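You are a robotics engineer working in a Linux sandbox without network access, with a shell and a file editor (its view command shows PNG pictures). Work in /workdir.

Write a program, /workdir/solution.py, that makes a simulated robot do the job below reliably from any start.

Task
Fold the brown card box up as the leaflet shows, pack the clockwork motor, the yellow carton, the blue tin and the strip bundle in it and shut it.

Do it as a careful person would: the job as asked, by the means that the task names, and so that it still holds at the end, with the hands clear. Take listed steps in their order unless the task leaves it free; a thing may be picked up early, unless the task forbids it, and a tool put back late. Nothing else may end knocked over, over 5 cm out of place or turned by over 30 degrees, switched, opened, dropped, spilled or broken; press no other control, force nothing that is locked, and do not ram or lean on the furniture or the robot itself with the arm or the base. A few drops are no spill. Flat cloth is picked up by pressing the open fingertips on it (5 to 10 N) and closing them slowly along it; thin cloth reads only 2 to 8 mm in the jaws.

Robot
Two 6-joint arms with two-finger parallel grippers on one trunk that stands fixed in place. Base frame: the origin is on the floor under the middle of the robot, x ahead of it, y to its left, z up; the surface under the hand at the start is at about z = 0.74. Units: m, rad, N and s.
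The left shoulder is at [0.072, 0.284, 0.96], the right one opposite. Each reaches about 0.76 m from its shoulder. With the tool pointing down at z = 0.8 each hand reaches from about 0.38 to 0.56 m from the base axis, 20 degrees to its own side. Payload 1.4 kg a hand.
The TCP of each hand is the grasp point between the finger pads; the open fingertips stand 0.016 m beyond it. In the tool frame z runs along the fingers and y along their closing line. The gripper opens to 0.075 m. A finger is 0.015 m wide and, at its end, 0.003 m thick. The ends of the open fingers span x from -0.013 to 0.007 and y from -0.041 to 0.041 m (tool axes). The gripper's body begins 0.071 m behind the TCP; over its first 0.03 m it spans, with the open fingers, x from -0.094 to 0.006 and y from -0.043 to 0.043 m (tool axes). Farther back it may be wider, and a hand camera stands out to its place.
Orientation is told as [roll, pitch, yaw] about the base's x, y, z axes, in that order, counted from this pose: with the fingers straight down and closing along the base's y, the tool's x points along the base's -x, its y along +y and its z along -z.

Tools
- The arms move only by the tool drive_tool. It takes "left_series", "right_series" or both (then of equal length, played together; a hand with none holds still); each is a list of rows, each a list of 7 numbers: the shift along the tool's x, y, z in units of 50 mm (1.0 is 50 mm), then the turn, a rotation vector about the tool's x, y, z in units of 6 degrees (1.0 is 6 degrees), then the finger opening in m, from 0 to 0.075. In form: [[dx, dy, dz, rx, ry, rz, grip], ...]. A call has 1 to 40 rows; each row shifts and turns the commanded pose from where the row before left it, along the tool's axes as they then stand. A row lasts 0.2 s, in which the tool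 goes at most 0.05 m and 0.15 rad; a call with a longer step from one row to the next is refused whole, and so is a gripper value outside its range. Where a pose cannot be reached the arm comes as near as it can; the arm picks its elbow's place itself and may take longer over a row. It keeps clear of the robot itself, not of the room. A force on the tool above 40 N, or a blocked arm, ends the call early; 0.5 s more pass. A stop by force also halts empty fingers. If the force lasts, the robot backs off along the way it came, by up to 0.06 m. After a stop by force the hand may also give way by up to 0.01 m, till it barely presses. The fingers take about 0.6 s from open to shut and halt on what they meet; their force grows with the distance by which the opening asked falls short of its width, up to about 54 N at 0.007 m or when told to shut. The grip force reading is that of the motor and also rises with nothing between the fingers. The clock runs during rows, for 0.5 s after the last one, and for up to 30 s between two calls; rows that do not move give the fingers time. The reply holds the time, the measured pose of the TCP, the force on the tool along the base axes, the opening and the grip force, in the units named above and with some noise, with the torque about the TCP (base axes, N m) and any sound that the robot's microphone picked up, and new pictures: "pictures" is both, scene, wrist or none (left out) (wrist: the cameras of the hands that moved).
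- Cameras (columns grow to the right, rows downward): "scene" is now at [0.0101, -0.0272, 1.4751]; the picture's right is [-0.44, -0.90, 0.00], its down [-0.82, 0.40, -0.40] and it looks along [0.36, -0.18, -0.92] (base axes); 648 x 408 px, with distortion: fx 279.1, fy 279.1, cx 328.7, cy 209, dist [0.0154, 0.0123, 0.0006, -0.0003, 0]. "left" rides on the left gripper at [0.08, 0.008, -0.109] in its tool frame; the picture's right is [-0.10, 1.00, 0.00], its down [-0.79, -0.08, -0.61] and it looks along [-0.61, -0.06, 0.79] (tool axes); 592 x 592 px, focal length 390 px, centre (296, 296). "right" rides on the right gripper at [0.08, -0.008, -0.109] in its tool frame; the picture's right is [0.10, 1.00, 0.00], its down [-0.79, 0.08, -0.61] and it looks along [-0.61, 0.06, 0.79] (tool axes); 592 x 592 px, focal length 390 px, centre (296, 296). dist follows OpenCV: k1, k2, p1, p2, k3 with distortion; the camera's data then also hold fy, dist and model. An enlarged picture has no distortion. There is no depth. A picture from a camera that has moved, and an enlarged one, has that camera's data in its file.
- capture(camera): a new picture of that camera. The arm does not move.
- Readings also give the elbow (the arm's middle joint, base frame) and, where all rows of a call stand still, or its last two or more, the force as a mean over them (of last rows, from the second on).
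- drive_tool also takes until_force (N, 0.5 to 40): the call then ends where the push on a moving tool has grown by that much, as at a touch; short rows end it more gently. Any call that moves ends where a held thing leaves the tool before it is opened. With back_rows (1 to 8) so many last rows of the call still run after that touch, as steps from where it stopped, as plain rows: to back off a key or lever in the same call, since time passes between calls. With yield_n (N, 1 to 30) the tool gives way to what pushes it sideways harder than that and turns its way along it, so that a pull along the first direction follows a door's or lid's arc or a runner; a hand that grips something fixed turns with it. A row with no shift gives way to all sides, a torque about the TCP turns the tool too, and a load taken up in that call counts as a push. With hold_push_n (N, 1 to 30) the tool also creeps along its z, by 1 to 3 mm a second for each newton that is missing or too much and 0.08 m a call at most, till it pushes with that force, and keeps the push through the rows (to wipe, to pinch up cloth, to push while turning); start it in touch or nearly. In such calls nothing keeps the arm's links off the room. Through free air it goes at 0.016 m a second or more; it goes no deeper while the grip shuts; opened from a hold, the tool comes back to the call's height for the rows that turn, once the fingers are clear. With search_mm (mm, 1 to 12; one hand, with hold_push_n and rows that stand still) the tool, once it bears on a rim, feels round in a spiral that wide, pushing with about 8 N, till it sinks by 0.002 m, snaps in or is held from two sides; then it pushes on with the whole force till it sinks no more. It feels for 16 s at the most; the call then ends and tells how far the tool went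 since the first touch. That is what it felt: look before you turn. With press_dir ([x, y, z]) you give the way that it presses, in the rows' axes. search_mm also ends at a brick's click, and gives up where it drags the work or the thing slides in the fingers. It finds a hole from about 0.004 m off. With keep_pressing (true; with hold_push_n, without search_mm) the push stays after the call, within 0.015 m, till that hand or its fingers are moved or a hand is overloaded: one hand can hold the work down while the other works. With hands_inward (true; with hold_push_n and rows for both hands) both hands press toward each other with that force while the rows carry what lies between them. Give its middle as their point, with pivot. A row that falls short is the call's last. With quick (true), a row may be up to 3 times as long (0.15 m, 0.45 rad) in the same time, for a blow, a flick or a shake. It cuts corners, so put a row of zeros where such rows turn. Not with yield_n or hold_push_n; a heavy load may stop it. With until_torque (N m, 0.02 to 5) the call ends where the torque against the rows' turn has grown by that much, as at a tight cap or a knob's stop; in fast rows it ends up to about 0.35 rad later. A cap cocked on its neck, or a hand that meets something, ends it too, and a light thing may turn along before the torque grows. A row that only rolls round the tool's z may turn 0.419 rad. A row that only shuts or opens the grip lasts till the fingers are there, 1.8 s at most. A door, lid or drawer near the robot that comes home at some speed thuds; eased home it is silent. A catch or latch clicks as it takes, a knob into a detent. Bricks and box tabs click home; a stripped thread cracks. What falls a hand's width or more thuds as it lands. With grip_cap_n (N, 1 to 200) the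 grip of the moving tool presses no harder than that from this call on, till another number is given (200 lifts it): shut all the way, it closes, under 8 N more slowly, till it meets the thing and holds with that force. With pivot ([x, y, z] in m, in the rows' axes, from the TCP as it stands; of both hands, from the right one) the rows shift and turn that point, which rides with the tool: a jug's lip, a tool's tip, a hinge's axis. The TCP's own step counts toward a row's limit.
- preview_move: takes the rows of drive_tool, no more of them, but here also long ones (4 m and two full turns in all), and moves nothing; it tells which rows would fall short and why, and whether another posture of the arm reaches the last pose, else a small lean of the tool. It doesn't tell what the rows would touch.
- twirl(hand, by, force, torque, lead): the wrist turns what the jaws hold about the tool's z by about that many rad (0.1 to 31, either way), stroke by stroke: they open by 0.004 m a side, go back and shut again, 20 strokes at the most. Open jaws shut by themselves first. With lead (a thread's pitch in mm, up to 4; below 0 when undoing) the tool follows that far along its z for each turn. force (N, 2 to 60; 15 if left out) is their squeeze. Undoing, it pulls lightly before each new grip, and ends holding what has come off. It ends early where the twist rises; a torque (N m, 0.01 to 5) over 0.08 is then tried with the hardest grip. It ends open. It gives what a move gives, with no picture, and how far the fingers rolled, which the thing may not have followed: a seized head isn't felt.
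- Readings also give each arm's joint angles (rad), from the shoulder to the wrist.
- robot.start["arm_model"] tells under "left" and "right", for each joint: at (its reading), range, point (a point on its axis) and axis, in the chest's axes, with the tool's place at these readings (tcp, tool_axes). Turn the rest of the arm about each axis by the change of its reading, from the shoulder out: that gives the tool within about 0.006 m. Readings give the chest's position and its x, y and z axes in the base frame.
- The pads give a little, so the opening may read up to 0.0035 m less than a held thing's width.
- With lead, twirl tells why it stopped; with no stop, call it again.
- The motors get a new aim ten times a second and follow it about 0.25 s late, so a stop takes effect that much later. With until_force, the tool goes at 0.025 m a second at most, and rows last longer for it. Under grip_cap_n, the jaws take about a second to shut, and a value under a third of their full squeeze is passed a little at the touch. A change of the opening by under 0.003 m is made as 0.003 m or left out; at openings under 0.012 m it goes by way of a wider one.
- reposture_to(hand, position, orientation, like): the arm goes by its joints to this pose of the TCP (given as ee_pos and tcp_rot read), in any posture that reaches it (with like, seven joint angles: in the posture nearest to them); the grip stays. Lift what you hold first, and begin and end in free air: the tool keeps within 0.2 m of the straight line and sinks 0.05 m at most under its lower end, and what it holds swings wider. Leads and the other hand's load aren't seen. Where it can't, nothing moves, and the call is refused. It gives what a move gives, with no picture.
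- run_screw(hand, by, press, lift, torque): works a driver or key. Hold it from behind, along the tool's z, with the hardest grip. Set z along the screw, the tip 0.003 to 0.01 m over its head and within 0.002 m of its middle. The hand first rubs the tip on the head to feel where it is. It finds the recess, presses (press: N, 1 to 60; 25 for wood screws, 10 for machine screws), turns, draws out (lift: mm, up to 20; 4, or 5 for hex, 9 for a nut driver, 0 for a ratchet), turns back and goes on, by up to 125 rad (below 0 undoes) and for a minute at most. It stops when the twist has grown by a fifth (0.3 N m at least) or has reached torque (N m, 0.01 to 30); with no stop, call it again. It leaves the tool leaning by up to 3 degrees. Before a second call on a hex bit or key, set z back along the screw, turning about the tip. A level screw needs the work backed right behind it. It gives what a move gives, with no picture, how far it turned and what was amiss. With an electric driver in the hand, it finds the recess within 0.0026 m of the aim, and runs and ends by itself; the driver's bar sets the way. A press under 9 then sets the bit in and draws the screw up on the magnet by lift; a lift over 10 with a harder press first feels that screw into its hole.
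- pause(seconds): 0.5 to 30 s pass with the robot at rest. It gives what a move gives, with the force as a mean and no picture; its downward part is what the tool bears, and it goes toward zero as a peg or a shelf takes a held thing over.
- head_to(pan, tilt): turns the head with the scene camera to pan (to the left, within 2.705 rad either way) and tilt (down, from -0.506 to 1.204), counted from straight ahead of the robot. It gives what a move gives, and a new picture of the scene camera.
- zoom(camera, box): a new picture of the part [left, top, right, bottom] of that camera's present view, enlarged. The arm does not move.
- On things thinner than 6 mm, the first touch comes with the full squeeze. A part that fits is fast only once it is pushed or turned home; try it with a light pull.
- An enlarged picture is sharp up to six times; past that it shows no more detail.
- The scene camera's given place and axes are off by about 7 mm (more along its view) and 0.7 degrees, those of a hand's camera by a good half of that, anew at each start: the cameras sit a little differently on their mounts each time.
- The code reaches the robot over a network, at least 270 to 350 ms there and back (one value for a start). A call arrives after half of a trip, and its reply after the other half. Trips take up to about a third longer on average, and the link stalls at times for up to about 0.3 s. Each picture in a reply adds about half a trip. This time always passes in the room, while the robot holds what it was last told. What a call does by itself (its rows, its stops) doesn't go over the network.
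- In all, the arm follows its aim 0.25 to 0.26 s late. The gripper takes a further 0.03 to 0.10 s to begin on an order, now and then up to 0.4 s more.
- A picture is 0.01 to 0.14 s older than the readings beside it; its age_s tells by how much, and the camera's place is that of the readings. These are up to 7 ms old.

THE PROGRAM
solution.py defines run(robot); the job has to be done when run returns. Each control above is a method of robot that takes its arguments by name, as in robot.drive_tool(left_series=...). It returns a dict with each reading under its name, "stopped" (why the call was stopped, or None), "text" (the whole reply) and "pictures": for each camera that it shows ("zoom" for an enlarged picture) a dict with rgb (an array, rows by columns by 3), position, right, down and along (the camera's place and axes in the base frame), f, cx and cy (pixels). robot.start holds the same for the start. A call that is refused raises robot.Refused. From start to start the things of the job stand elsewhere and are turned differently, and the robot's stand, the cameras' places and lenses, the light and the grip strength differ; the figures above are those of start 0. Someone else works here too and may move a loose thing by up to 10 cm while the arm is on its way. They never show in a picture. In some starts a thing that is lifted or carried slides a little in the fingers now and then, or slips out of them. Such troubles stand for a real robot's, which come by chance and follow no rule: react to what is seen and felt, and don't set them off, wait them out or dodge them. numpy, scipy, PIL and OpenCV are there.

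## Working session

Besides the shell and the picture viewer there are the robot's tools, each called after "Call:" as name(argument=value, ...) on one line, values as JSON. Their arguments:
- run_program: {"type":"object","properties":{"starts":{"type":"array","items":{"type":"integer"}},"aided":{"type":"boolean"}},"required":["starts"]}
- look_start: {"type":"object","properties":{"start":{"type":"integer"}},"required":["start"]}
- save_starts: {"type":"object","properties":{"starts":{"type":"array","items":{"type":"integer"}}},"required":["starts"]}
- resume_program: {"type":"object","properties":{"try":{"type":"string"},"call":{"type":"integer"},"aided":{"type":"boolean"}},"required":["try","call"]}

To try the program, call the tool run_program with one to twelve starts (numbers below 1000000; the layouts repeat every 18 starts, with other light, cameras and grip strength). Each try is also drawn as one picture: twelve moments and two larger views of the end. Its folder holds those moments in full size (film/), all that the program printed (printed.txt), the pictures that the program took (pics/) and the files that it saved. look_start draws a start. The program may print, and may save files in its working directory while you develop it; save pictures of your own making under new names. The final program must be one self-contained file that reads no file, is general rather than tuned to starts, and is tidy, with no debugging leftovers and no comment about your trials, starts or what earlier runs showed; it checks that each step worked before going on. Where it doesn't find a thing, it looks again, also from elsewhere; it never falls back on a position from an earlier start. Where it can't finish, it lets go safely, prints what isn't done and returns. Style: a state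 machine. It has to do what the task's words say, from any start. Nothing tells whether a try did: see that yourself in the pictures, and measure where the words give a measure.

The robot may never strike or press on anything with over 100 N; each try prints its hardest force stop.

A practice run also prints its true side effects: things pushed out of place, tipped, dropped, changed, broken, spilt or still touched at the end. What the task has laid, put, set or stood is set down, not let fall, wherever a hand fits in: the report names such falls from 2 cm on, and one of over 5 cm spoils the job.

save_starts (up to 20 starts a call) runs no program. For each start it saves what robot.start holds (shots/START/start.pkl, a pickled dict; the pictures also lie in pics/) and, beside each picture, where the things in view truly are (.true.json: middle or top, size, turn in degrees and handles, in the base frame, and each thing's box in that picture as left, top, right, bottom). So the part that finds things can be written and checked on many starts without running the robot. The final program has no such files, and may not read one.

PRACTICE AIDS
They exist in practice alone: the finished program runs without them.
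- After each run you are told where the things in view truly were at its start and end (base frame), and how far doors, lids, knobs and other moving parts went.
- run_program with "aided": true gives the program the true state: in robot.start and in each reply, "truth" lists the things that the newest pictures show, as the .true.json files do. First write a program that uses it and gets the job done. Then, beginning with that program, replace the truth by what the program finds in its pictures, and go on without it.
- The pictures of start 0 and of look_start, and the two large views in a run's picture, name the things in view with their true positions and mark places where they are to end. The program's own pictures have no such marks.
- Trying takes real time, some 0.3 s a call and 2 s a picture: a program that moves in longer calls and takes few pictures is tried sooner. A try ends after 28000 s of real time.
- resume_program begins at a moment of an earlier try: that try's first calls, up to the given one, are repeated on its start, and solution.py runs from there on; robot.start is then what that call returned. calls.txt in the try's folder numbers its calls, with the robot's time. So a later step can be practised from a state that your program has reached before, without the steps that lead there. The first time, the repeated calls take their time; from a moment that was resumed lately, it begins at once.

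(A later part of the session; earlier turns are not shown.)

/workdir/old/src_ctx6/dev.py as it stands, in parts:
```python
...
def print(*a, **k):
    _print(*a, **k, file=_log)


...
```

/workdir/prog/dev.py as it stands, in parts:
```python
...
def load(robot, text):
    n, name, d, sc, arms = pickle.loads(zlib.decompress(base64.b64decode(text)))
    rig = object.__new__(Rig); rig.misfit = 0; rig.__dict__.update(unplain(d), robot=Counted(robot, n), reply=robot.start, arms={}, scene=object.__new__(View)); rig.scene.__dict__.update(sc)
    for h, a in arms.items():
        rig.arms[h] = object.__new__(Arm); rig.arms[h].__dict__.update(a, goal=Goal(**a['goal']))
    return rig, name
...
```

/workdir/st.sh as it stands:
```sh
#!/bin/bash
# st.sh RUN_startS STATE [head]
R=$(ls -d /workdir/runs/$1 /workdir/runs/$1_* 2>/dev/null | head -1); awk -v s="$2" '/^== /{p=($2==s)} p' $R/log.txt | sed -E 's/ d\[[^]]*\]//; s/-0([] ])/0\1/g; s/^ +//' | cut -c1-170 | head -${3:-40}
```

```bash
cd /workdir && grep -n "SIZES =" -A3 prog/*.py | head; for s in 29 39 49 19 30; do echo "-- $s"; grep -h "pack \(left\|right\)" runs/077_start$s/log.txt | cut -c1-170; done; ls runs/077_start29 | head -40
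```

```text
prog/3_see.py:192:SIZES = {'clockwork motor': (64, 42, 22), 'yellow carton': (62, 42, 22), 'blue tin': (47, 47, 22), 'strip bundle': (89, 13, 17)}
prog/3_see.py-193-
prog/3_see.py-194-
prog/3_see.py-195-def colour_of(name, rgb):
-- 29
   pack right [ 631. -529.  134.] ([0.604, -0.539, 0.751], 133.0) (180, -32, 8, 0) 41 -26 0 room 30 12 0.8s
   pack right [ 625. -562.  134.] ([0.604, -0.539, 0.751], 133.0) (180, -32, 8, 0) 41 -26 0 room 18 12 0.6s
   pack left [358. 221.  -3.] ([0.35, 0.217, 0.751], -5.0) (0, 0, 0, 0) -40 -26 180 room 34 6 1.0s
   pack left [633. 309.  48.] ([0.625, 0.297, 0.751], -56.0) (300, -24, 0, 0) -32 36 140 room 44 11 0.8s
   pack right [ 497. -426.  167.] ([0.471, -0.432, 0.748], 170.0) (180, 0, 0, 0) 41 40 40 room 32 9 0.5s
-- 39
   pack right [ 523. -587.  120.] ([0.515, -0.587, 0.751], 120.0) (180, -24, 0, 0) 41 34 0 room 57 4 1.0s
   pack right [ 509. -576.  120.] ([0.515, -0.587, 0.751], 120.0) (180, -16, 0, 0) 41 34 0 room 60 4 1.0s
  !pack left [691. 216. 144.] ([0.685, 0.217, 0.751], 146.0) (180, -40, 0, 9.0) -40 34 0 room 23 1 1.2s
  !pack left [669. 229. 141.] ([0.685, 0.217, 0.751], 146.0) (180, -40, 0, 9.0) -40 34 0 room 23 1 2.1s
  !pack left [326. 275.   1.] ([0.318, 0.275, 0.751], -139.0) (90, 0, 0, 0) -32 -28 310 room 81 2 4.6s
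  !pack right [ 414. -440.   27.] ([0.407, -0.441, 0.748], -151.0) (0, -8, 0, 0) 42 -32 220 room 92 -0 1.0s
-- 49
   pack right [ 263. -442.  148.] ([0.274, -0.438, 0.751], -30.0) (180, 8, 0, -10.0) 41 34 0 room 16 8 1.2s
  !pack left [445. 254.  10.] ([0.433, 0.264, 0.751], -171.0) (0, -8, 0, 0) -41 39 190 room 44 1 3.9s
  !pack left [326. 324.  96.] ([0.311, 0.328, 0.751], 4.0) (210, 0, 0, 0) 32 -28 350 room 69 1 4.0s
  !pack right [ 171. -455.  119.] ([0.183, -0.458, 0.748], 129.0) (180, 24, -16, -22.5) -41 -32 140 room -12 -2 0.5s
  !pack right [ 170. -458.  118.] ([0.179, -0.464, 0.748], 136.0) (180, 24, -16, -22.5) -41 -32 140 room -14 -2 0.5s
  !pack right [ 163. -473.  136.] ([0.179, -0.464, 0.748], 136.0) (180, 24, -16, -22.5) -41 -32 140 room -11 -2 0.5s
  !pack right [ 169. -464.  122.] ([0.179, -0.47, 0.748], 141.0) (180, 24, -16, -22.5) -41 -32 140 room -12 -2 0.5s
  !pack right [ 163. -480.  140.] ([0.179, -0.47, 0.748], 141.0) (180, 24, -16, -22.5) -41 -32 140 room -9 -2 0.6s
  !pack right [ 166. -471.  132.] ([0.179, -0.476, 0.748], 148.0) (180, 24, -16, -22.5) -41 -32 140 room -9 -2 0.5s
  !pack right [ 162. -485.  148.] ([0.179, -0.476, 0.748], 148.0) (180, 24, -16, -22.5) -41 -32 140 room -7 -2 0.6s
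  !pack right [ 167. -475.  135.] ([0.18, -0.482, 0.748], 156.0) (180, 24, -16, -22.5) -41 -32 140 room -7 -2 0.5s
  !pack right [ 163. -491.  155.] ([0.18, -0.482, 0.748], 156.0) (180, 32, -16, -22.5) -41 -32 150 room 2 -5 0.6s
-- 19
   pack right [ 620. -381.   80.] ([0.619, -0.383, 0.751], -99.0) (0, -8, -16, 0) 42 39 190 room 46 8 1.2s
   pack right [ 614. -380.   80.] ([0.613, -0.383, 0.751], -100.0) (0, -8, -16, 0) 42 39 190 room 40 8 1.2s
   pack right [ 637. -385.   82.] ([0.636, -0.388, 0.751], -98.0) (0, -8, -16, 0) 42 39 190 room 34 8 1.1s
   pack right [ 659. -389.   82.] ([0.658, -0.391, 0.751], -97.0) (270, -32, 8, 0) 41 34 0 room 33 6 0.7s
  !pack left [382. 465.  76.] ([0.379, 0.463, 0.751], 79.0) (0, -8, 0, 0) -42 -31 170 room 45 1 3.6s
   pack left [401. 378.   0.] ([0.398, 0.375, 0.751], 35.0) (0, -8, 0, 0) -32 36 130 room 92 10 2.3s
  !pack right [ 486. -338.  138.] ([0.483, -0.34, 0.748], -44.0) (180, 0, 0, 0) 42 -32 150 room 29 0 0.7s
-- 30
   pack right [ 649. -410.  164.] ([0.651, -0.41, 0.751], -14.0) (180, -32, 0, 0) 41 -26 0 room 42 10 0.5s
   pack right [ 676. -477.  173.] ([0.678, -0.477, 0.751], -5.0) (180, -40, 0, -10.0) 41 -26 0 room 23 10 0.7s
   pack right [ 674. -477.  167.] ([0.676, -0.477, 0.751], -11.0) (180, -40, 0, -10.0) 41 -26 0 room 23 10 0.8s
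   pack left [350. 288. 140.] ([0.348, 0.287, 0.751], 140.0) (180, -8, 0, 0) -40 -26 0 room 71 12 1.2s
   pack left [576. 222.   0.] ([0.572, 0.221, 0.751], 120.0) (90, 0, 0, 0) -32 36 160 room 15 7 1.0s
   pack right [ 583. -528.  156.] ([0.583, -0.527, 0.748], -20.0) (180, -24, 0, 0) 41 40 320 room 55 11 0.4s
calls.txt
film
film.png
log.txt
pics
printed.txt
solution.py
state_00.txt
state_01.txt
state_02.txt
state_03.txt
state_04.txt
state_05.txt
state_06.txt
state_07.txt
state_08.txt
state_09.txt
state_10.txt
state_11.txt
state_12.txt
state_13.txt
state_14.txt
state_15.txt
state_16.txt
state_17.txt
state_18.txt
state_19.txt
state_20.txt
state_21.txt
state_22.txt
state_23.txt
```

```bash
cd /workdir && ./st.sh 077_start29 21 40 | cut -c1-150;  ./st.sh 077_start39 19 40 | cut -c1-150
```

```text
== 21 pack the strip bundle call 496 t1132
look 497 [426.  41. 172.] BW4 LID11 m0 | 1 0 0 LID9
pack right [ 497. -426.  167.] ([0.471, -0.432, 0.748], 170.0) (180, 0, 0, 0) 41 40 40 room 32 9 0.5s
~ 500 r[-135 449 73]e[1 -1 -1]F[0 0 0]o45.8 | 1 0 0 
. 502 r[-139 464 7]e[-1 -1 3]F[0 0 -1]o45.8 | 1 0 0 
. 503 r[-138 464 4]e[-1 -1 0]F[0 0 0]o12.6 | 1 0 0 
. 504 r[-134 465 65]e[3 0 -9]F[0 0 3]o12.6 | 1 0 0 
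~ 505 r[42 44 92]e[-1 2 0]F[0 0 0]o12.6 | 1 0 0 
. 506 r[41 41 17]e[-3 -1 -2]F[0 0 0]o12.6 | 1 0 0 
. 507 r[41 40 14]e[-3 -2 9]F[0 0 -4]o12.6 | 1 0 0 
. 508 r[43 43 8]e[-1 1 1]F[0 0 0]o22.7 | 1 0 0 
. 509 r[42 44 93]e[-2 2 -4]F[0 0 1]o22.7 | 1 0 0 
~ 510 r[23 490 289]e[0 1 -1]F[0 0 1]o22.7 | 1 0 0 
s r 0 -1 -1 -> 0 -1 -1
look 512 [426.  41. 171.] BW4 LID11 m0 | 1 0 0 LID9
== 19 pack the yellow carton call 415 t948
look 416 [436.  39. 169.] BW8 LID8 m0 | -1 0 1 LID14
!pack left [691. 216. 144.] ([0.685, 0.217, 0.751], 146.0) (180, -40, 0, 9.0) -40 34 0 room 23 1 1.2s
~ 419 l[-211 -227 77]e[-1 -1 0]F[0 0 0]o73.7 | -1 0 1 
!pack left [669. 229. 141.] ([0.685, 0.217, 0.751], 146.0) (180, -40, 0, 9.0) -40 34 0 room 23 1 2.1s
~ 421 l[-186 -233 71]e[1 1 -5]F[1 0 1]o73.7 | -1 0 1 
. 423 l[-195 -233 11]e[-1 -1 5]F[-1 0 -1]o73.7 | -1 0 1 
. 424 l[-193 -233 8]e[0 -1 1]F[0 0 -1]o42.0 | -1 0 1 
. 425 l[-190 -231 67]e[4 1 -9]F[1 0 1]o42.0 | -1 0 1 
~ 426 l[-27 31 87]e[3 -3 -8]F[1 0 2]o41.8 | -1 0 1 
. 427 l[-28 34 21]e[3 0 0]F[-1 0 -1]o41.8 | -1 0 1 
. 428 l[-32 35 19]e[-1 1 11]F[-4 1 -6]o41.8 | -1 0 1 
. 429 l[-32 35 16]e[-1 1 6]F[-2 0 -3]o51.6 | -1 0 1 
. 430 l[-29 33 96]e[2 -1 -4]F[0 0 1]o51.6 | -1 0 1 
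~ 431 l[160 -286 288]e[-1 -1 -2]F[0 0 1]o51.6 | -1 0 1 
s l 1 1 -2 -> 1 1 -2
look 433 [436.  39. 170.] BW6 LID10 m0 | 0 0 1 LID14
```

```bash
cd /workdir && sed -n 1,264p prog/3_see.py
```

```text
# ---------------------------------------------------------------- pictures

LEAFLET = 0.185


class View:
    """A picture with its camera. The rows of axes are the picture's right, its down and its line of sight."""

    def __init__(self, picture, gain):
        self.rgb = np.asarray(picture['rgb'], np.float32) * np.float32(gain)
        self.position = np.array(picture['position'], float)
        self.axes = matrix(rotvec(np.array([picture[k] for k in ('right', 'down', 'along')], float)))
        self.focal = np.array([picture['f'], picture.get('fy', picture['f'])])
        self.centre = np.array([picture['cx'], picture['cy']], float)
        self.dist = picture.get('dist')
        self.size = np.array(self.rgb.shape[1::-1])

    def moved(self, change):
        view = object.__new__(View)
        view.__dict__.update(self.__dict__, position=self.position + change[:3], axes=self.axes @ matrix(change[3:6]).T)
        return view

    def project(self, points):
        local = (points - self.position) @ self.axes.T
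        xy = local[..., :2] / np.maximum(local[..., 2:], 1e-3)
        if self.dist is not None:
            k1, k2, p1, p2, k3 = self.dist
            x, y = xy[..., 0], xy[..., 1]
            r2 = x * x + y * y
            radial = 1 + r2 * (k1 + r2 * (k2 + r2 * k3))
            xy = np.stack([x * radial + 2 * p1 * x * y + p2 * (r2 + 2 * x * x), y * radial + p1 * (r2 + 2 * y * y) + 2 * p2 * x * y], -1)
        return self.centre + self.focal * xy

    def ray(self, pixel):
        return unit(np.r_[(np.asarray(pixel) - self.centre) / self.focal, 1.0] @ self.axes)

    def shows(self, pixels, margin=3):
        return ((pixels > margin) & (pixels < self.size - margin)).all(-1)

    def sample(self, pixels):
        at = np.clip(pixels - 0.5, -9, 2000).astype(np.float32)
        return cv2.remap(self.rgb, at[..., 0], at[..., 1], cv2.INTER_LINEAR)


def white_balance(camera, picture):
    """Gains that turn grey things grey: the walls and arms for the head camera, the gripper's body for a hand's."""
    rgb = np.asarray(picture['rgb'], float)
    pixels = rgb.reshape(-1, 3)
    bright = pixels.sum(1) > np.percentile(pixels.sum(1), 75)
    grey = np.median(pixels[bright], 0) if camera == 'scene' else rgb[510:, 130:460].mean((0, 1))
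    return grey.mean() / grey


def warmth(rgb):
    """About 0.16 on the brown card, 0 on the robot and -0.1 on the table."""
    return (rgb[..., 0] - rgb[..., 2]) / (rgb.sum(-1) + 10)


def is_card(rgb):
    red, green, blue = np.moveaxis(rgb, -1, 0)
    return (warmth(rgb) > 0.09) & (warmth(rgb) < 0.27) & (green > blue + 0.25 * (red - blue)) & (green < red + 3)


def is_table(rgb):
    red, green, blue = np.moveaxis(rgb, -1, 0)
    return (warmth(rgb) < -0.045) & (green > red + 0.3 * (blue - red))


def table_grid(cell, x_range=(0.05, 0.85), y_range=(-0.75, 0.7), height=0.0):
    x, y = np.meshgrid(np.arange(*x_range, cell), np.arange(*y_range, cell), indexing='ij')
    return np.stack([x, y, np.full_like(x, TABLE + height)], -1)


def find_blank(view, cell=0.006):
    """The flat blank's place, roughly, by laying its outline over the table seen from above."""
    grid = table_grid(cell, (-0.3, 1.15), (-0.8, 0.8))
    rgb = view.sample(view.project(grid))
    evidence = is_card(rgb).astype(np.float32) - (warmth(rgb) < -0.04)
    half = int(0.37 / cell)
    best = (0.0, None)
    for yaw in range(0, 360, 3):
        mask = np.zeros((2 * half + 1,) * 2, np.uint8)
        for panel in PANELS.values():
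            corners = np.array(panel[3]) @ turn(Z, yaw)[:2, :2].T / 1000 / cell + half
            cv2.fillPoly(mask, [np.round(corners[:, ::-1] * 16).astype(np.int32)], 1, shift=4)
        pattern = 2.0 * mask - cv2.dilate(mask, np.ones((7, 7), np.uint8))
        score = cv2.matchTemplate(evidence, pattern.astype(np.float32), cv2.TM_CCORR) / mask.sum()
        i, j = np.unravel_index(score.argmax(), score.shape)
        if score[i, j] > best[0]:
            best = (score[i, j], Box(*grid[i + half, j + half, :2], yaw))
    return best[1] if best[0] > 0.55 else None


def blank_outline(box):
    points = np.vstack([EDGES[name][0] for name in PANELS])
    normals = np.vstack([EDGES[name][1] for name in PANELS])
    free = ~np.any([inside(panel[3], points + 4 * normals) for panel in PANELS.values()], 0)
    return box.on('base', np.c_[points[free], np.full(free.sum(), CARD)]), np.c_[normals[free], np.zeros(free.sum())] @ box.R.T


def image_normals(view, points, outward, tangent):
    pixels = view.project(points)
    along = view.project(points + 0.001 * tangent) - pixels
    normals = along[:, ::-1] * [1, -1] / (np.linalg.norm(along, axis=1, keepdims=True) + 1e-9)
    return pixels, normals * np.sign(((view.project(points + 0.001 * outward) - pixels) * normals).sum(1, keepdims=True))


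def card_rim(view, pixels, normals, reach):
    """Along each normal, the place where card gives way to table, and whether there is one."""
    steps = np.arange(-reach - 4, reach + 10.1, 0.5)
    rgb = view.sample(pixels[:, None] + normals[:, None] * steps[:, None])
    warm = warmth(rgb)
    fall = -ndimage.gaussian_filter1d(rgb[..., 0] - rgb[..., 2], 1.5, axis=1, order=1)
    fits = (np.roll(warm, 6, 1) > 0.09) & (np.min([np.roll(warm, -k, 1) for k in (6, 10, 14, 19)], 0) < -0.035)
    score = np.where(fits & (np.abs(steps) <= reach), fall, 0)
    rows, k = np.arange(len(pixels)), np.clip(score.argmax(1), 1, len(steps) - 2)
    before, peak, after = fall[rows, k - 1], fall[rows, k], fall[rows, k + 1]
    offset = steps[k] + 0.5 * np.clip((before - after) / (2 * (before - 2 * peak + after) - 1e-9), -1, 1)
    return pixels + normals * offset[:, None], (score[rows, k] > 1.5) & view.shows(pixels)


def locate_camera(view, box, reaches, spread):
    """Shift and turn of the camera that lay the flat blank's outline on the picture, with their weight matrix."""
    points, outward = blank_outline(box)
    change = np.zeros(6)
    for reach in reaches:
        pixels, normals = image_normals(view.moved(change), points, outward, np.cross(Z, outward))
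        rim, found = card_rim(view, pixels, normals, reach)
        if found.sum() < 40:
            return None

        def misfit(x):
            return np.r_[((view.moved(x).project(points[found]) - rim[found]) * normals[found]).sum(1), x / spread]

        fit = least_squares(misfit, change, loss='cauchy', f_scale=max(reach / 5, 0.6), x_scale=0.002, max_nfev=12)
        change = fit.x
    if np.percentile(np.abs(fit.fun), 70) > 0.8:
        return None
    return change, fit.jac[:-6].T @ fit.jac[:-6]


def finger_apexes(view):
    """Pixels of the two open fingertips in a hand camera's picture with card behind them."""
    warm = cv2.GaussianBlur(warmth(view.rgb), (0, 0), 0.8)
    apexes = []
    for left in (150, 360):
        window = warm[205:310, left:left + 90]
        finger, card = np.percentile(window[-30:], 10), np.median(window[:20])
        mask = cv2.resize(window, None, fx=4, fy=4, interpolation=cv2.INTER_CUBIC) < (finger + card) / 2
        labels, _ = ndimage.label(cv2.morphologyEx(mask.astype(np.uint8), cv2.MORPH_OPEN, np.ones((9, 9), np.uint8)))
        v, u = np.nonzero(labels == np.bincount(labels[-1], minlength=2)[1:].argmax() + 1)
        if card - finger < 0.06 or len(v) < 2000 or v.min() < 8:
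            return None
        top = v < v.min() + 16
        apexes.append((left + (u[top].mean() + 0.5) / 4, 205 + (v[top].mean() + 0.5) / 4))
    return np.array(apexes)


def table_extent(view, cell=0.002):
    """The table's near edge (x) and its left end (y). An edge that the robot's own plate hides counts as lying under it."""
    grid = table_grid(cell, y_range=(-0.9, 0.9))
    blue = cv2.morphologyEx(is_table(view.sample(view.project(grid))).astype(np.uint8), cv2.MORPH_OPEN, np.ones((7, 7), np.uint8))
    labels, _ = ndimage.label(blue)
    seen = (np.bincount(labels.ravel()) > 1500)[labels] & (labels > 0)
    middle = seen[:, np.abs(grid[0, :, 1] + 0.05) < 0.35]
    first = np.percentile(grid[middle.argmax(0)[middle.any(0)], 0, 0], 20)
    return (1.028 * first if first > 0.207 else 0.15), np.percentile(grid[seen][:, 1], 99.9)


def find_leaflet(view, hidden, cell=0.005):
    """The middle of the leaflet's foot and its yaw: table before it and on both flanks, paper beyond it."""
    grid = table_grid(cell, (0.3, 1.0), (-0.8, 0.7))
    pixels = view.project(grid)
    rgb = view.sample(pixels)
    covered = cv2.remap(hidden.astype(np.uint8), *np.moveaxis(pixels, -1, 0).astype(np.float32), cv2.INTER_NEAREST) > 0
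    evidence = np.where(is_table(rgb), 1, np.where(is_card(rgb) | covered, 0, -1)).astype(np.float32)
    offsets = np.stack(np.meshgrid(np.arange(-20, 21), np.arange(-52, 53), indexing='ij'), -1) * cell
    best = (-np.inf, None)
    for yaw in np.arange(-18, 18.1, 1.5):
        beyond, along = np.moveaxis(offsets @ turn(Z, yaw)[:2, :2], -1, 0)
        flank = (np.abs(along) > LEAFLET + 0.015) & (np.abs(along) < LEAFLET + 0.06) & (beyond > 0)
        pattern = (np.abs(beyond) < 0.022) * (3.0 * flank - np.clip(beyond / cell, -1, 1) * (np.abs(along) < LEAFLET))
        score = cv2.matchTemplate(evidence, pattern.astype(np.float32), cv2.TM_CCORR)
        i, j = np.unravel_index(score.argmax(), score.shape)
        if score[i, j] > best[0]:
            best = (score[i, j], Box(*grid[i + 20, j + 52, :2], yaw))
    return best[1]


# ---------------------------------------------------------------- the things to pack

SIZES = {'clockwork motor': (64, 42, 22), 'yellow carton': (62, 42, 22), 'blue tin': (47, 47, 22), 'strip bundle': (89, 13, 17)}


def colour_of(name, rgb):
    red, green, blue = np.moveaxis(rgb / (rgb.sum(-1, keepdims=True) + 10), -1, 0)
    return {'clockwork motor': (red > 0.42) & (green < 0.275),
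            'yellow carton': (blue < 0.175) & (green > 0.33),
            'blue tin': (blue > 0.415) & (red < 0.235) & (green < 0.31),
            'strip bundle': (green > red + 0.07) & (green > blue + 0.05)}[name]


def corners_of(name):
    """A thing's corners round the middle of its foot (mm)."""
    length, width, height = SIZES[name]
    if length == width:
        rim = [(length / 2 * np.cos(a), length / 2 * np.sin(a)) for a in np.arange(16) * np.pi / 8]
    else:
        rim = mirrored([(length / 2, -width / 2), (length / 2, width / 2)])
    return np.array([(x, y, z) for x, y in rim for z in (0, height)])


def silhouette(view, points, corner, shape):
    mask = np.zeros(shape, np.uint8)
    pixels = np.clip(np.round((view.project(points) - corner - 0.5) * 16), -1e5, 1e5).astype(np.int32)
    return cv2.fillConvexPoly(mask, cv2.convexHull(pixels), 1, shift=4)


def spot_thing(view, name, plausible):
    """The largest patch of a thing's colour that lies at a plausible place: that place, and the patch's pixels."""
    scale = view.focal[0] / (view.position[2] - TABLE) / 1000
    mask = colour_of(name, cv2.GaussianBlur(view.rgb, (0, 0), 0.6 + 0.4 * scale)).astype(np.uint8)
    mask = cv2.morphologyEx(mask, cv2.MORPH_OPEN, np.ones((2 + int(1.5 * scale),) * 2, np.uint8))
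    labels, count = ndimage.label(cv2.dilate(mask, np.ones((int(36 * scale) + 1,) * 2, np.uint8)))
    labels *= mask
    areas = np.bincount(labels.ravel(), minlength=count + 1)[1:]
    for label in np.argsort(-areas)[:5]:
        pixels = np.argwhere(labels == label + 1)[:, ::-1]
        ray = view.ray(pixels.mean(0) + 0.5)
        distance = (TABLE + SIZES[name][2] / 1500 - view.position[2]) / min(ray[2], -0.05)
        place = view.position + distance * ray
        if areas[label] * (1000 * distance / view.focal[0]) ** 2 > 0.1 * np.prod(SIZES[name][:2]) and plausible(place):
            return place, pixels
    return None


def measure_thing(view, name, plausible):
    """A thing's pose and the share of its outline that is in view, or None."""
    found = spot_thing(view, name, plausible)
    if found is None:
        return None
    place, pixels = found
    margin = int(0.05 * view.focal[0] / np.linalg.norm(place - view.position)) + 4
    low, high = np.maximum(pixels.min(0) - margin, 0), pixels.max(0) + margin
    rgb = view.rgb[low[1]:high[1], low[0]:high[0]]
    patch = cv2.fillConvexPoly(np.zeros(rgb.shape[:2], np.uint8), cv2.convexHull((pixels - low).astype(np.int32)), 1)
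    fill = np.where(patch, 1.0, np.where(is_table(rgb) | is_card(rgb), -1.0, -0.3))
    corners = corners_of(name)

    def cover(pose):
        return silhouette(view, Box(*pose).on('base', corners), low, patch.shape)

    def score(pose):
        return float((cover(pose) * fill).sum())

    pose = max((np.r_[place[:2], yaw] for yaw in range(0, 180, 12)), key=score)
    for step in (6, 3, 1.5, 0.7):
        ways = np.diag([0.001, 0.001, 1.0]) @ turn(Z, -pose[2]) * step
        while (better := max([pose, *(pose + ways), *(pose - ways)], key=score)) is not pose:
            pose = better
    whole = cv2.contourArea(cv2.convexHull(view.project(Box(*pose).on('base', corners)).astype(np.float32)))
    return Box(*pose), float((cover(pose) * patch).sum()) / whole
```

```bash
cd /workdir && ls runs/077_start39/pics | tail -40 | tr '\n' ' '; echo; grep -n "capture" runs/077_start39/calls.txt | tail -14 | cut -c1-100; cat mont.py ck.py
```

```text
505_scene.json 505_scene.png 506_zoom.json 506_zoom.png 507_zoom.json 507_zoom.png 508_scene.json 508_scene.png 509_zoom.json 509_zoom.png 511_right.json 511_right.png 522_zoom.json 522_zoom.png 523_scene.json 523_scene.png 524_zoom.json 524_zoom.png 525_zoom.json 525_zoom.png 528_zoom.json 528_zoom.png 549_zoom.json 549_zoom.png 552_zoom.json 552_zoom.png 572_zoom.json 572_zoom.png 576_zoom.json 576_zoom.png 596_zoom.json 596_zoom.png 600_zoom.json 600_zoom.png 620_zoom.json 620_zoom.png 623_zoom.json 623_zoom.png 644_zoom.json 644_zoom.png 
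397:397 912.9 s capture
400:400 917.8 s capture
402:402 922.3 s capture
414:414 949.0 s capture
417:417 951.0 s capture
420:420 957.3 s capture
422:422 962.9 s capture
434:434 986.8 s capture
437:437 988.8 s capture
440:440 999.4 s capture
452:452 1030.0 s capture
455:455 1032.1 s capture
458:458 1037.0 s capture
470:470 1064.3 s capture
import sys,glob
from PIL import Image,ImageDraw
# mont.py out cols scale files...
out,cols,sc=sys.argv[1],int(sys.argv[2]),float(sys.argv[3]); fs=sys.argv[4:]
ims=[Image.open(f).convert('RGB') for f in fs]
ims=[i.resize((int(i.width*sc),int(i.height*sc)),Image.LANCZOS) for i in ims]
w=max(i.width for i in ims);h=max(i.height for i in ims)
W=Image.new('RGB',(w*cols,h*((len(ims)+cols-1)//cols)))
for k,(i,f) in enumerate(zip(ims,fs)):
    ImageDraw.Draw(i).text((3,3),f.split('/')[-1][:-4],fill=(255,255,0)); W.paste(i,((k%cols)*w,(k//cols)*h))
W.save(out)
"""load a checkpoint offline: from ck import *; rig = ckpt('066_start2', 4)"""
import glob, os, sys
os.makedirs('/tmp/ck', exist_ok=True)
src = ''.join(open(f).read() for f in sorted(glob.glob('/workdir/prog/[1-8]_*.py')))
exec(src)
import pickle, zlib, base64
np.set_printoptions(precision=3, suppress=True, linewidth=200)
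def unplain(v):
    if isinstance(v, tuple) and len(v) == 3 and isinstance(v[0], str) and v[0] == 'Box': return Box(*v[1], v[2])
    if isinstance(v, dict): return {k: unplain(x) for k, x in v.items()}
    return v
def ckpt(run, state):
    R = '/workdir/runs/' + run
    n, name, d, sc, arms = pickle.loads(zlib.decompress(base64.b64decode(open(R + '/state_%02d.txt' % state).read())))
    rig = object.__new__(Rig); rig.__dict__.update(unplain(d), arms={}, scene=object.__new__(View)); rig.scene.__dict__.update(sc)
    for h, a in arms.items():
        rig.arms[h] = object.__new__(Arm); rig.arms[h].__dict__.update(a, goal=Goal(**a['goal']))
    return rig
import json
from PIL import Image
def pic(path):
    d = json.load(open(path.replace('.png', '.json'))); d['rgb'] = np.array(Image.open(path).convert('RGB')); return d
def sight_at(rig, run, n):
    R = '/workdir/runs/' + run
    view = View(pic('%s/pics/%03d_zoom.png' % (R, n)), rig.gain['scene']).moved(rig.scene_change)
    return Sight(view, Rig.hidden(rig, view), rig.leaflet)
```

```bash
cd /workdir && for s in 39 29; do ls runs/077_start$s/pics/*_{left,right}.png | sort | tail -7 | tr '\n' ' '; echo; done; python3 mont.py pics/a.png 4 0.6 $(ls runs/077_start39/pics/*_{left,right}.png | sort | tail -6) $(ls runs/077_start29/pics/*_{left,right}.png | sort | tail -5)
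```

```text
runs/077_start39/pics/040_right.png runs/077_start39/pics/453_right.png runs/077_start39/pics/455_right.png runs/077_start39/pics/473_left.png runs/077_start39/pics/475_left.png runs/077_start39/pics/493_left.png runs/077_start39/pics/511_right.png 
runs/077_start29/pics/037_right.png runs/077_start29/pics/040_right.png runs/077_start29/pics/498_right.png runs/077_start29/pics/500_right.png runs/077_start29/pics/518_left.png runs/077_start29/pics/536_left.png runs/077_start29/pics/554_right.png 
```

View /workdir/pics/a.png

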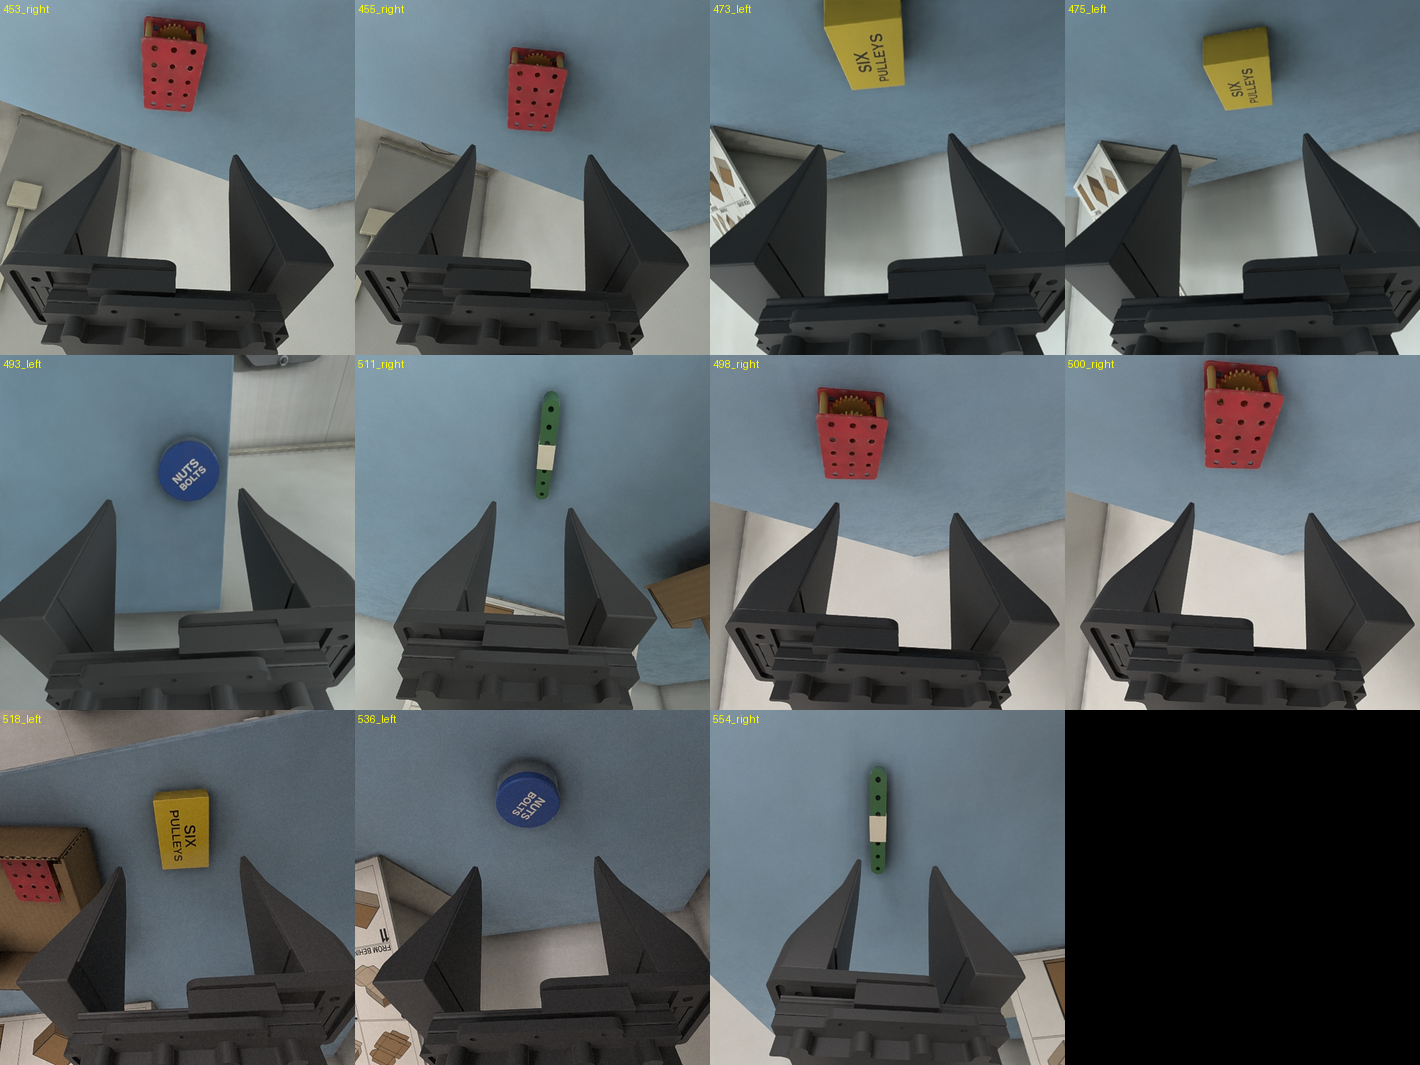

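```bash
cd /workdir && cat runs/077_start39/pics/475_left.json | head -c 700; echo; ls runs/077_start39/pics | grep -c true; python3 - <<'EOF'
import json,glob
for f in sorted(glob.glob('/workdir/shots/*/pics/*scene.true.json'))[:18]:
    T=json.load(open(f)); T=T if isinstance(T,list) else T.get('things',T)
    print(f.split('/')[3], [(t['name'][:5], t.get('size')) for t in T if 'card' not in t['name'] and 'leaf' not in t['name']])
EOF
sed -n 1,157p prog/1_kin.py
```

```text
{"position": [0.5597, 0.3237, 0.8591], "right": [0.687, 0.7223, 0.0792], "down": [0.099, -0.2011, 0.9745], "along": [0.7198, -0.6617, -0.2097], "f": 390.3, "cx": 296.0, "cy": 296.0, "age_s": 0.1}
0
0 [('clock', [0.064, 0.042, 0.022]), ('yello', [0.062, 0.042, 0.022]), ('blue ', [0.047, 0.047, 0.022]), ('strip', [0.089, 0.013, 0.017])]
1 [('clock', [0.064, 0.042, 0.022]), ('yello', [0.062, 0.042, 0.022]), ('blue ', [0.047, 0.047, 0.022]), ('strip', [0.089, 0.013, 0.017])]
10 [('clock', [0.064, 0.042, 0.022]), ('yello', [0.062, 0.042, 0.022]), ('blue ', [0.047, 0.047, 0.022]), ('strip', [0.089, 0.013, 0.017])]
11 [('clock', [0.064, 0.042, 0.022]), ('yello', [0.062, 0.042, 0.022]), ('strip', [0.089, 0.013, 0.017])]
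12 [('clock', [0.064, 0.042, 0.022]), ('yello', [0.062, 0.042, 0.022]), ('blue ', [0.047, 0.047, 0.022]), ('strip', [0.089, 0.013, 0.017])]
13 [('clock', [0.064, 0.042, 0.022]), ('yello', [0.062, 0.042, 0.022]), ('blue ', [0.047, 0.047, 0.022])]
14 [('clock', [0.064, 0.042, 0.022]), ('yello', [0.062, 0.042, 0.022]), ('blue ', [0.047, 0.047, 0.022]), ('strip', [0.089, 0.013, 0.017])]
15 [('clock', [0.064, 0.042, 0.022]), ('yello', [0.062, 0.042, 0.022]), ('blue ', [0.047, 0.047, 0.022]), ('strip', [0.089, 0.013, 0.017])]
16 [('clock', [0.064, 0.042, 0.022]), ('yello', [0.062, 0.042, 0.022]), ('blue ', [0.047, 0.047, 0.022]), ('strip', [0.089, 0.013, 0.017])]
17 [('clock', [0.064, 0.042, 0.022]), ('yello', [0.062, 0.042, 0.022]), ('blue ', [0.047, 0.047, 0.022]), ('strip', [0.089, 0.013, 0.017])]
2 [('clock', [0.064, 0.042, 0.022]), ('yello', [0.062, 0.042, 0.022]), ('blue ', [0.047, 0.047, 0.022]), ('strip', [0.089, 0.013, 0.017])]
3 [('clock', [0.064, 0.042, 0.022]), ('yello', [0.062, 0.042, 0.022]), ('blue ', [0.047, 0.047, 0.022]), ('strip', [0.089, 0.013, 0.017])]
4 [('clock', [0.064, 0.042, 0.022]), ('yello', [0.062, 0.042, 0.022]), ('blue ', [0.047, 0.047, 0.022]), ('strip', [0.089, 0.013, 0.017])]
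5 [('yello', [0.062, 0.042, 0.022]), ('blue ', [0.047, 0.047, 0.022]), ('strip', [0.089, 0.013, 0.017])]
6 [('clock', [0.064, 0.042, 0.022]), ('yello', [0.062, 0.042, 0.022]), ('blue ', [0.047, 0.047, 0.022]), ('strip', [0.089, 0.013, 0.017])]
7 [('clock', [0.064, 0.042, 0.022]), ('yello', [0.062, 0.042, 0.022]), ('blue ', [0.047, 0.047, 0.022]), ('strip', [0.089, 0.013, 0.017])]
8 [('clock', [0.064, 0.042, 0.022]), ('yello', [0.062, 0.042, 0.022]), ('blue ', [0.047, 0.047, 0.022]), ('strip', [0.089, 0.013, 0.017])]
9 [('clock', [0.064, 0.042, 0.022]), ('yello', [0.062, 0.042, 0.022]), ('blue ', [0.047, 0.047, 0.022]), ('strip', [0.089, 0.013, 0.017])]
import re
from collections import Counter, namedtuple
from contextlib import contextmanager
from functools import partial

import cv2
import numpy as np
from scipy import ndimage
from scipy.optimize import least_squares
from scipy.spatial import cKDTree
from scipy.spatial.transform import Rotation as Rot

# ---------------------------------------------------------------- arm model

HANDS = ('left', 'right')
SIDE = {'left': 1.0, 'right': -1.0}
TABLE = 0.74
UPPER, FORE, FORE_BEND, WRIST, HAND, OFFSET, TIP = 0.264, 0.2522, 0.2402, 0.0739, 0.1665, 0.044, 0.016
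Q_LOW = np.array([-2.583, -1.535, 0.035, -1.535, 0.035, -2.059])
Q_HIGH = np.array([3.019, 2.059, 3.054, 1.535, 3.106, 2.059])
STIFFNESS = np.array([75.0, 75.0, 75.0, 10.5, 10.5, 10.5])
FLEX = np.array([1.0, 1.0, 1.5, 10.0, 10.0, 10.0]) / 1000
DOWN = np.diag([-1.0, 1.0, -1.0])
X, Y, Z = np.eye(3)


def unit(v):
    v = np.asarray(v, float)
    return v / np.linalg.norm(v)


def rot(axis, angle):
    x, y, z = unit(axis)
    K = np.array([[0, -z, y], [z, 0, -x], [-y, x, 0]])
    return np.eye(3) + np.sin(angle) * K + (1 - np.cos(angle)) * K @ K


def turn(axis, degrees):
    return rot(axis, np.radians(degrees))


def rotvec(R):
    return Rot.from_matrix(R).as_rotvec()


def matrix(v):
    return Rot.from_rotvec(v).as_matrix()


def fk(hand, q):
    """Fingertip position, tool axes, and the joints' places and axes."""
    s = SIDE[hand]
    out = np.array([np.cos(q[0]), -s * np.sin(q[0]), 0.0])
    across = np.array([-out[1], out[0], 0.0])

    def link(angle):
        return out * np.sin(angle) + Z * np.cos(angle)

    shoulder = np.array([0.06, 0.3 * s, 0.96]) + 0.02 * out
    elbow = shoulder + UPPER * link(q[1])
    wrist = elbow + FORE * link(q[1] + q[2] - FORE_BEND)
    pitch = q[1] + q[2] + q[3]
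    knuckle = wrist + WRIST * link(pitch)
    R = np.column_stack([link(pitch + np.pi / 2), across, link(pitch)])
    axes = [-s * Z, across, across, across, -s * R[:, 0]]
    R = R @ rot(X, -s * (q[4] - np.pi / 2)) @ rot(Z, -s * q[5])
    places = np.array([shoulder - 0.02 * out, shoulder, elbow, wrist, knuckle, knuckle])
    return knuckle + (HAND + TIP) * R[:, 2] + OFFSET * R[:, 0], R, places, np.array(axes + [-s * R[:, 2]])


def ik(hand, p, R):
    """Joint angles for a fingertip pose and the least room left to a joint's end (below 0: out of reach)."""
    s = SIDE[hand]
    z = R[:, 2]
    knuckle = p - (HAND + TIP) * z - OFFSET * R[:, 0] - np.array([0.06, 0.3 * s, 0.96])
    azimuth = np.arctan2(knuckle[1], knuckle[0])
    out = np.array([np.cos(azimuth), np.sin(azimuth), 0.0])
    across = np.array([-out[1], out[0], 0.0])
    pitch = np.arctan2(z @ out, z[2]) % (2 * np.pi)
    lean = np.arcsin(np.clip(-z @ across, -1, 1))
    frame = np.column_stack([out * np.cos(pitch) - Z * np.sin(pitch), across, out * np.sin(pitch) + Z * np.cos(pitch)])
    rest = (frame @ rot(X, lean)).T @ R
    a = knuckle @ out - 0.02 - WRIST * np.sin(pitch)
    b = knuckle[2] - WRIST * np.cos(pitch)
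    c = (a * a + b * b - UPPER ** 2 - FORE ** 2) / (2 * UPPER * FORE)
    bend = np.arccos(np.clip(c, -1, 1))
    lift = np.arctan2(a, b) - np.arctan2(FORE * np.sin(bend), UPPER + FORE * np.cos(bend))
    q = np.array([-s * azimuth, lift, bend + FORE_BEND, pitch - lift - bend - FORE_BEND, np.pi / 2 - s * lean,
                  -s * np.arctan2(rest[1, 0], rest[0, 0])])
    return q, min((q - Q_LOW).min(), (Q_HIGH - q).min(), bend - 0.15 if c < 1 else 0.85 - c)


def jacobian(hand, q):
    p, _, places, axes = fk(hand, q)
    return np.vstack([np.cross(axes, p - places).T, axes.T])


def holding_torque(hand, q):
    """Joint torques that bear the arm's own weight."""
    p, R, places, axes = fk(hand, q)
    masses = [(1, 1.5, (places[1] + places[2]) / 2), (2, 1.0, (places[2] + places[3]) / 2),
              (3, 0.85, places[4]), (5, 0.8, p + R @ [-0.03, 0, -0.126])]
    torque = np.zeros(6)
    for last, mass, middle in masses:
        torque[:last + 1] += 9.81 * mass * np.cross(axes, middle - places)[:last + 1, 2]
    return torque


# Capsules round the links: link, two ends and radius (mm). Link 3 is the hand, link 4 a finger.
LINKS = [(0, (0, 0, 0), (0, 0, 264), 45), (0, (0, 0, 250), (0, 0, 264), 90), (1, (-61, -8, 36), (6, 5, 242), 37), (2, (0, -9, -17), (-9, 0, 8), 49),
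         (2, (-69, 0, 73), (5, 0, 62), 35), (3, (-44, 0, -166), (-44, 0, -126), 28), (3, (-84, -42, -102), (-84, 42, -116), 10),
         (3, (-5, -38, -106), (-5, 38, -106), 10), (3, (83, 0, -143), (-20, 0, -144), 6), (3, (84, 0, -126), (95, 0, -140), 21),
         (4, (0, 0, -2), (0, 14, -78), 6), (4, (-6, 0, -6), (-66, 10, -84), 6)]


def capsules(hand, q, opening):
    p, R, places, axes = fk(hand, q)
    frames = []
    for a, b in zip(places[1:4], places[2:5]):
        z = unit(b - a)
        frames.append((a, np.column_stack([np.cross(axes[1], z), axes[1], z])))
    frames.append((p, R))
    out = []
    for link, a, b, radius in LINKS:
        for m in (1, -1) if link == 4 else (1,):
            origin, M = frames[min(link, 3)]
            origin = origin + (link == 4) * m * opening / 2 * M[:, 1]
            out.append(np.r_[origin + M @ np.multiply(a, (1, m, 1)) / 1000, origin + M @ np.multiply(b, (1, m, 1)) / 1000, radius / 1000])
    return np.array(out)


def clearance(one, two):
    d1, d2 = (one[:, 3:6] - one[:, :3])[:, None], (two[:, 3:6] - two[:, :3])[None]
    r = one[:, None, :3] - two[None, :, :3]
    a, e = (d1 * d1).sum(-1), (d2 * d2).sum(-1)
    f, c, b = (d2 * r).sum(-1), (d1 * r).sum(-1), (d1 * d2).sum(-1)
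    s = np.clip((b * f - c * e) / (a * e - b * b + 1e-14), 0, 1)
    t = np.clip((b * s + f) / e, 0, 1)
    s = np.clip((b * t - c) / a, 0, 1)
    return (np.linalg.norm(r + d1 * s[..., None] - d2 * t[..., None], axis=-1) - one[:, None, 6] - two[None, :, 6]).min()


def beads(parts, count=5):
    """Capsules as rows of spheres: middles and radii."""
    t = np.linspace(0, 1, count)[:, None, None]
    return (parts[:, :3] * (1 - t) + parts[:, 3:6] * t).reshape(-1, 3), np.tile(parts[:, 6], count)


def body_clearance(parts):
    """The room between an arm and the robot's body: its plate, and the columns that the arms stand on."""
    middles, radii = beads(parts[2:])
    gaps = middles[:, ::2] - (0.17, 0.882)
    plate = np.linalg.norm(np.maximum(gaps, 0), axis=1) + np.minimum(gaps.max(1), 0)
    column = np.linalg.norm([middles[:, 0] - 0.06, np.abs(middles[:, 1]) - 0.3, np.maximum(middles[:, 2] - 0.96, 0)], axis=0) - 0.055
    return (np.minimum(plate, column) - radii).min()
```

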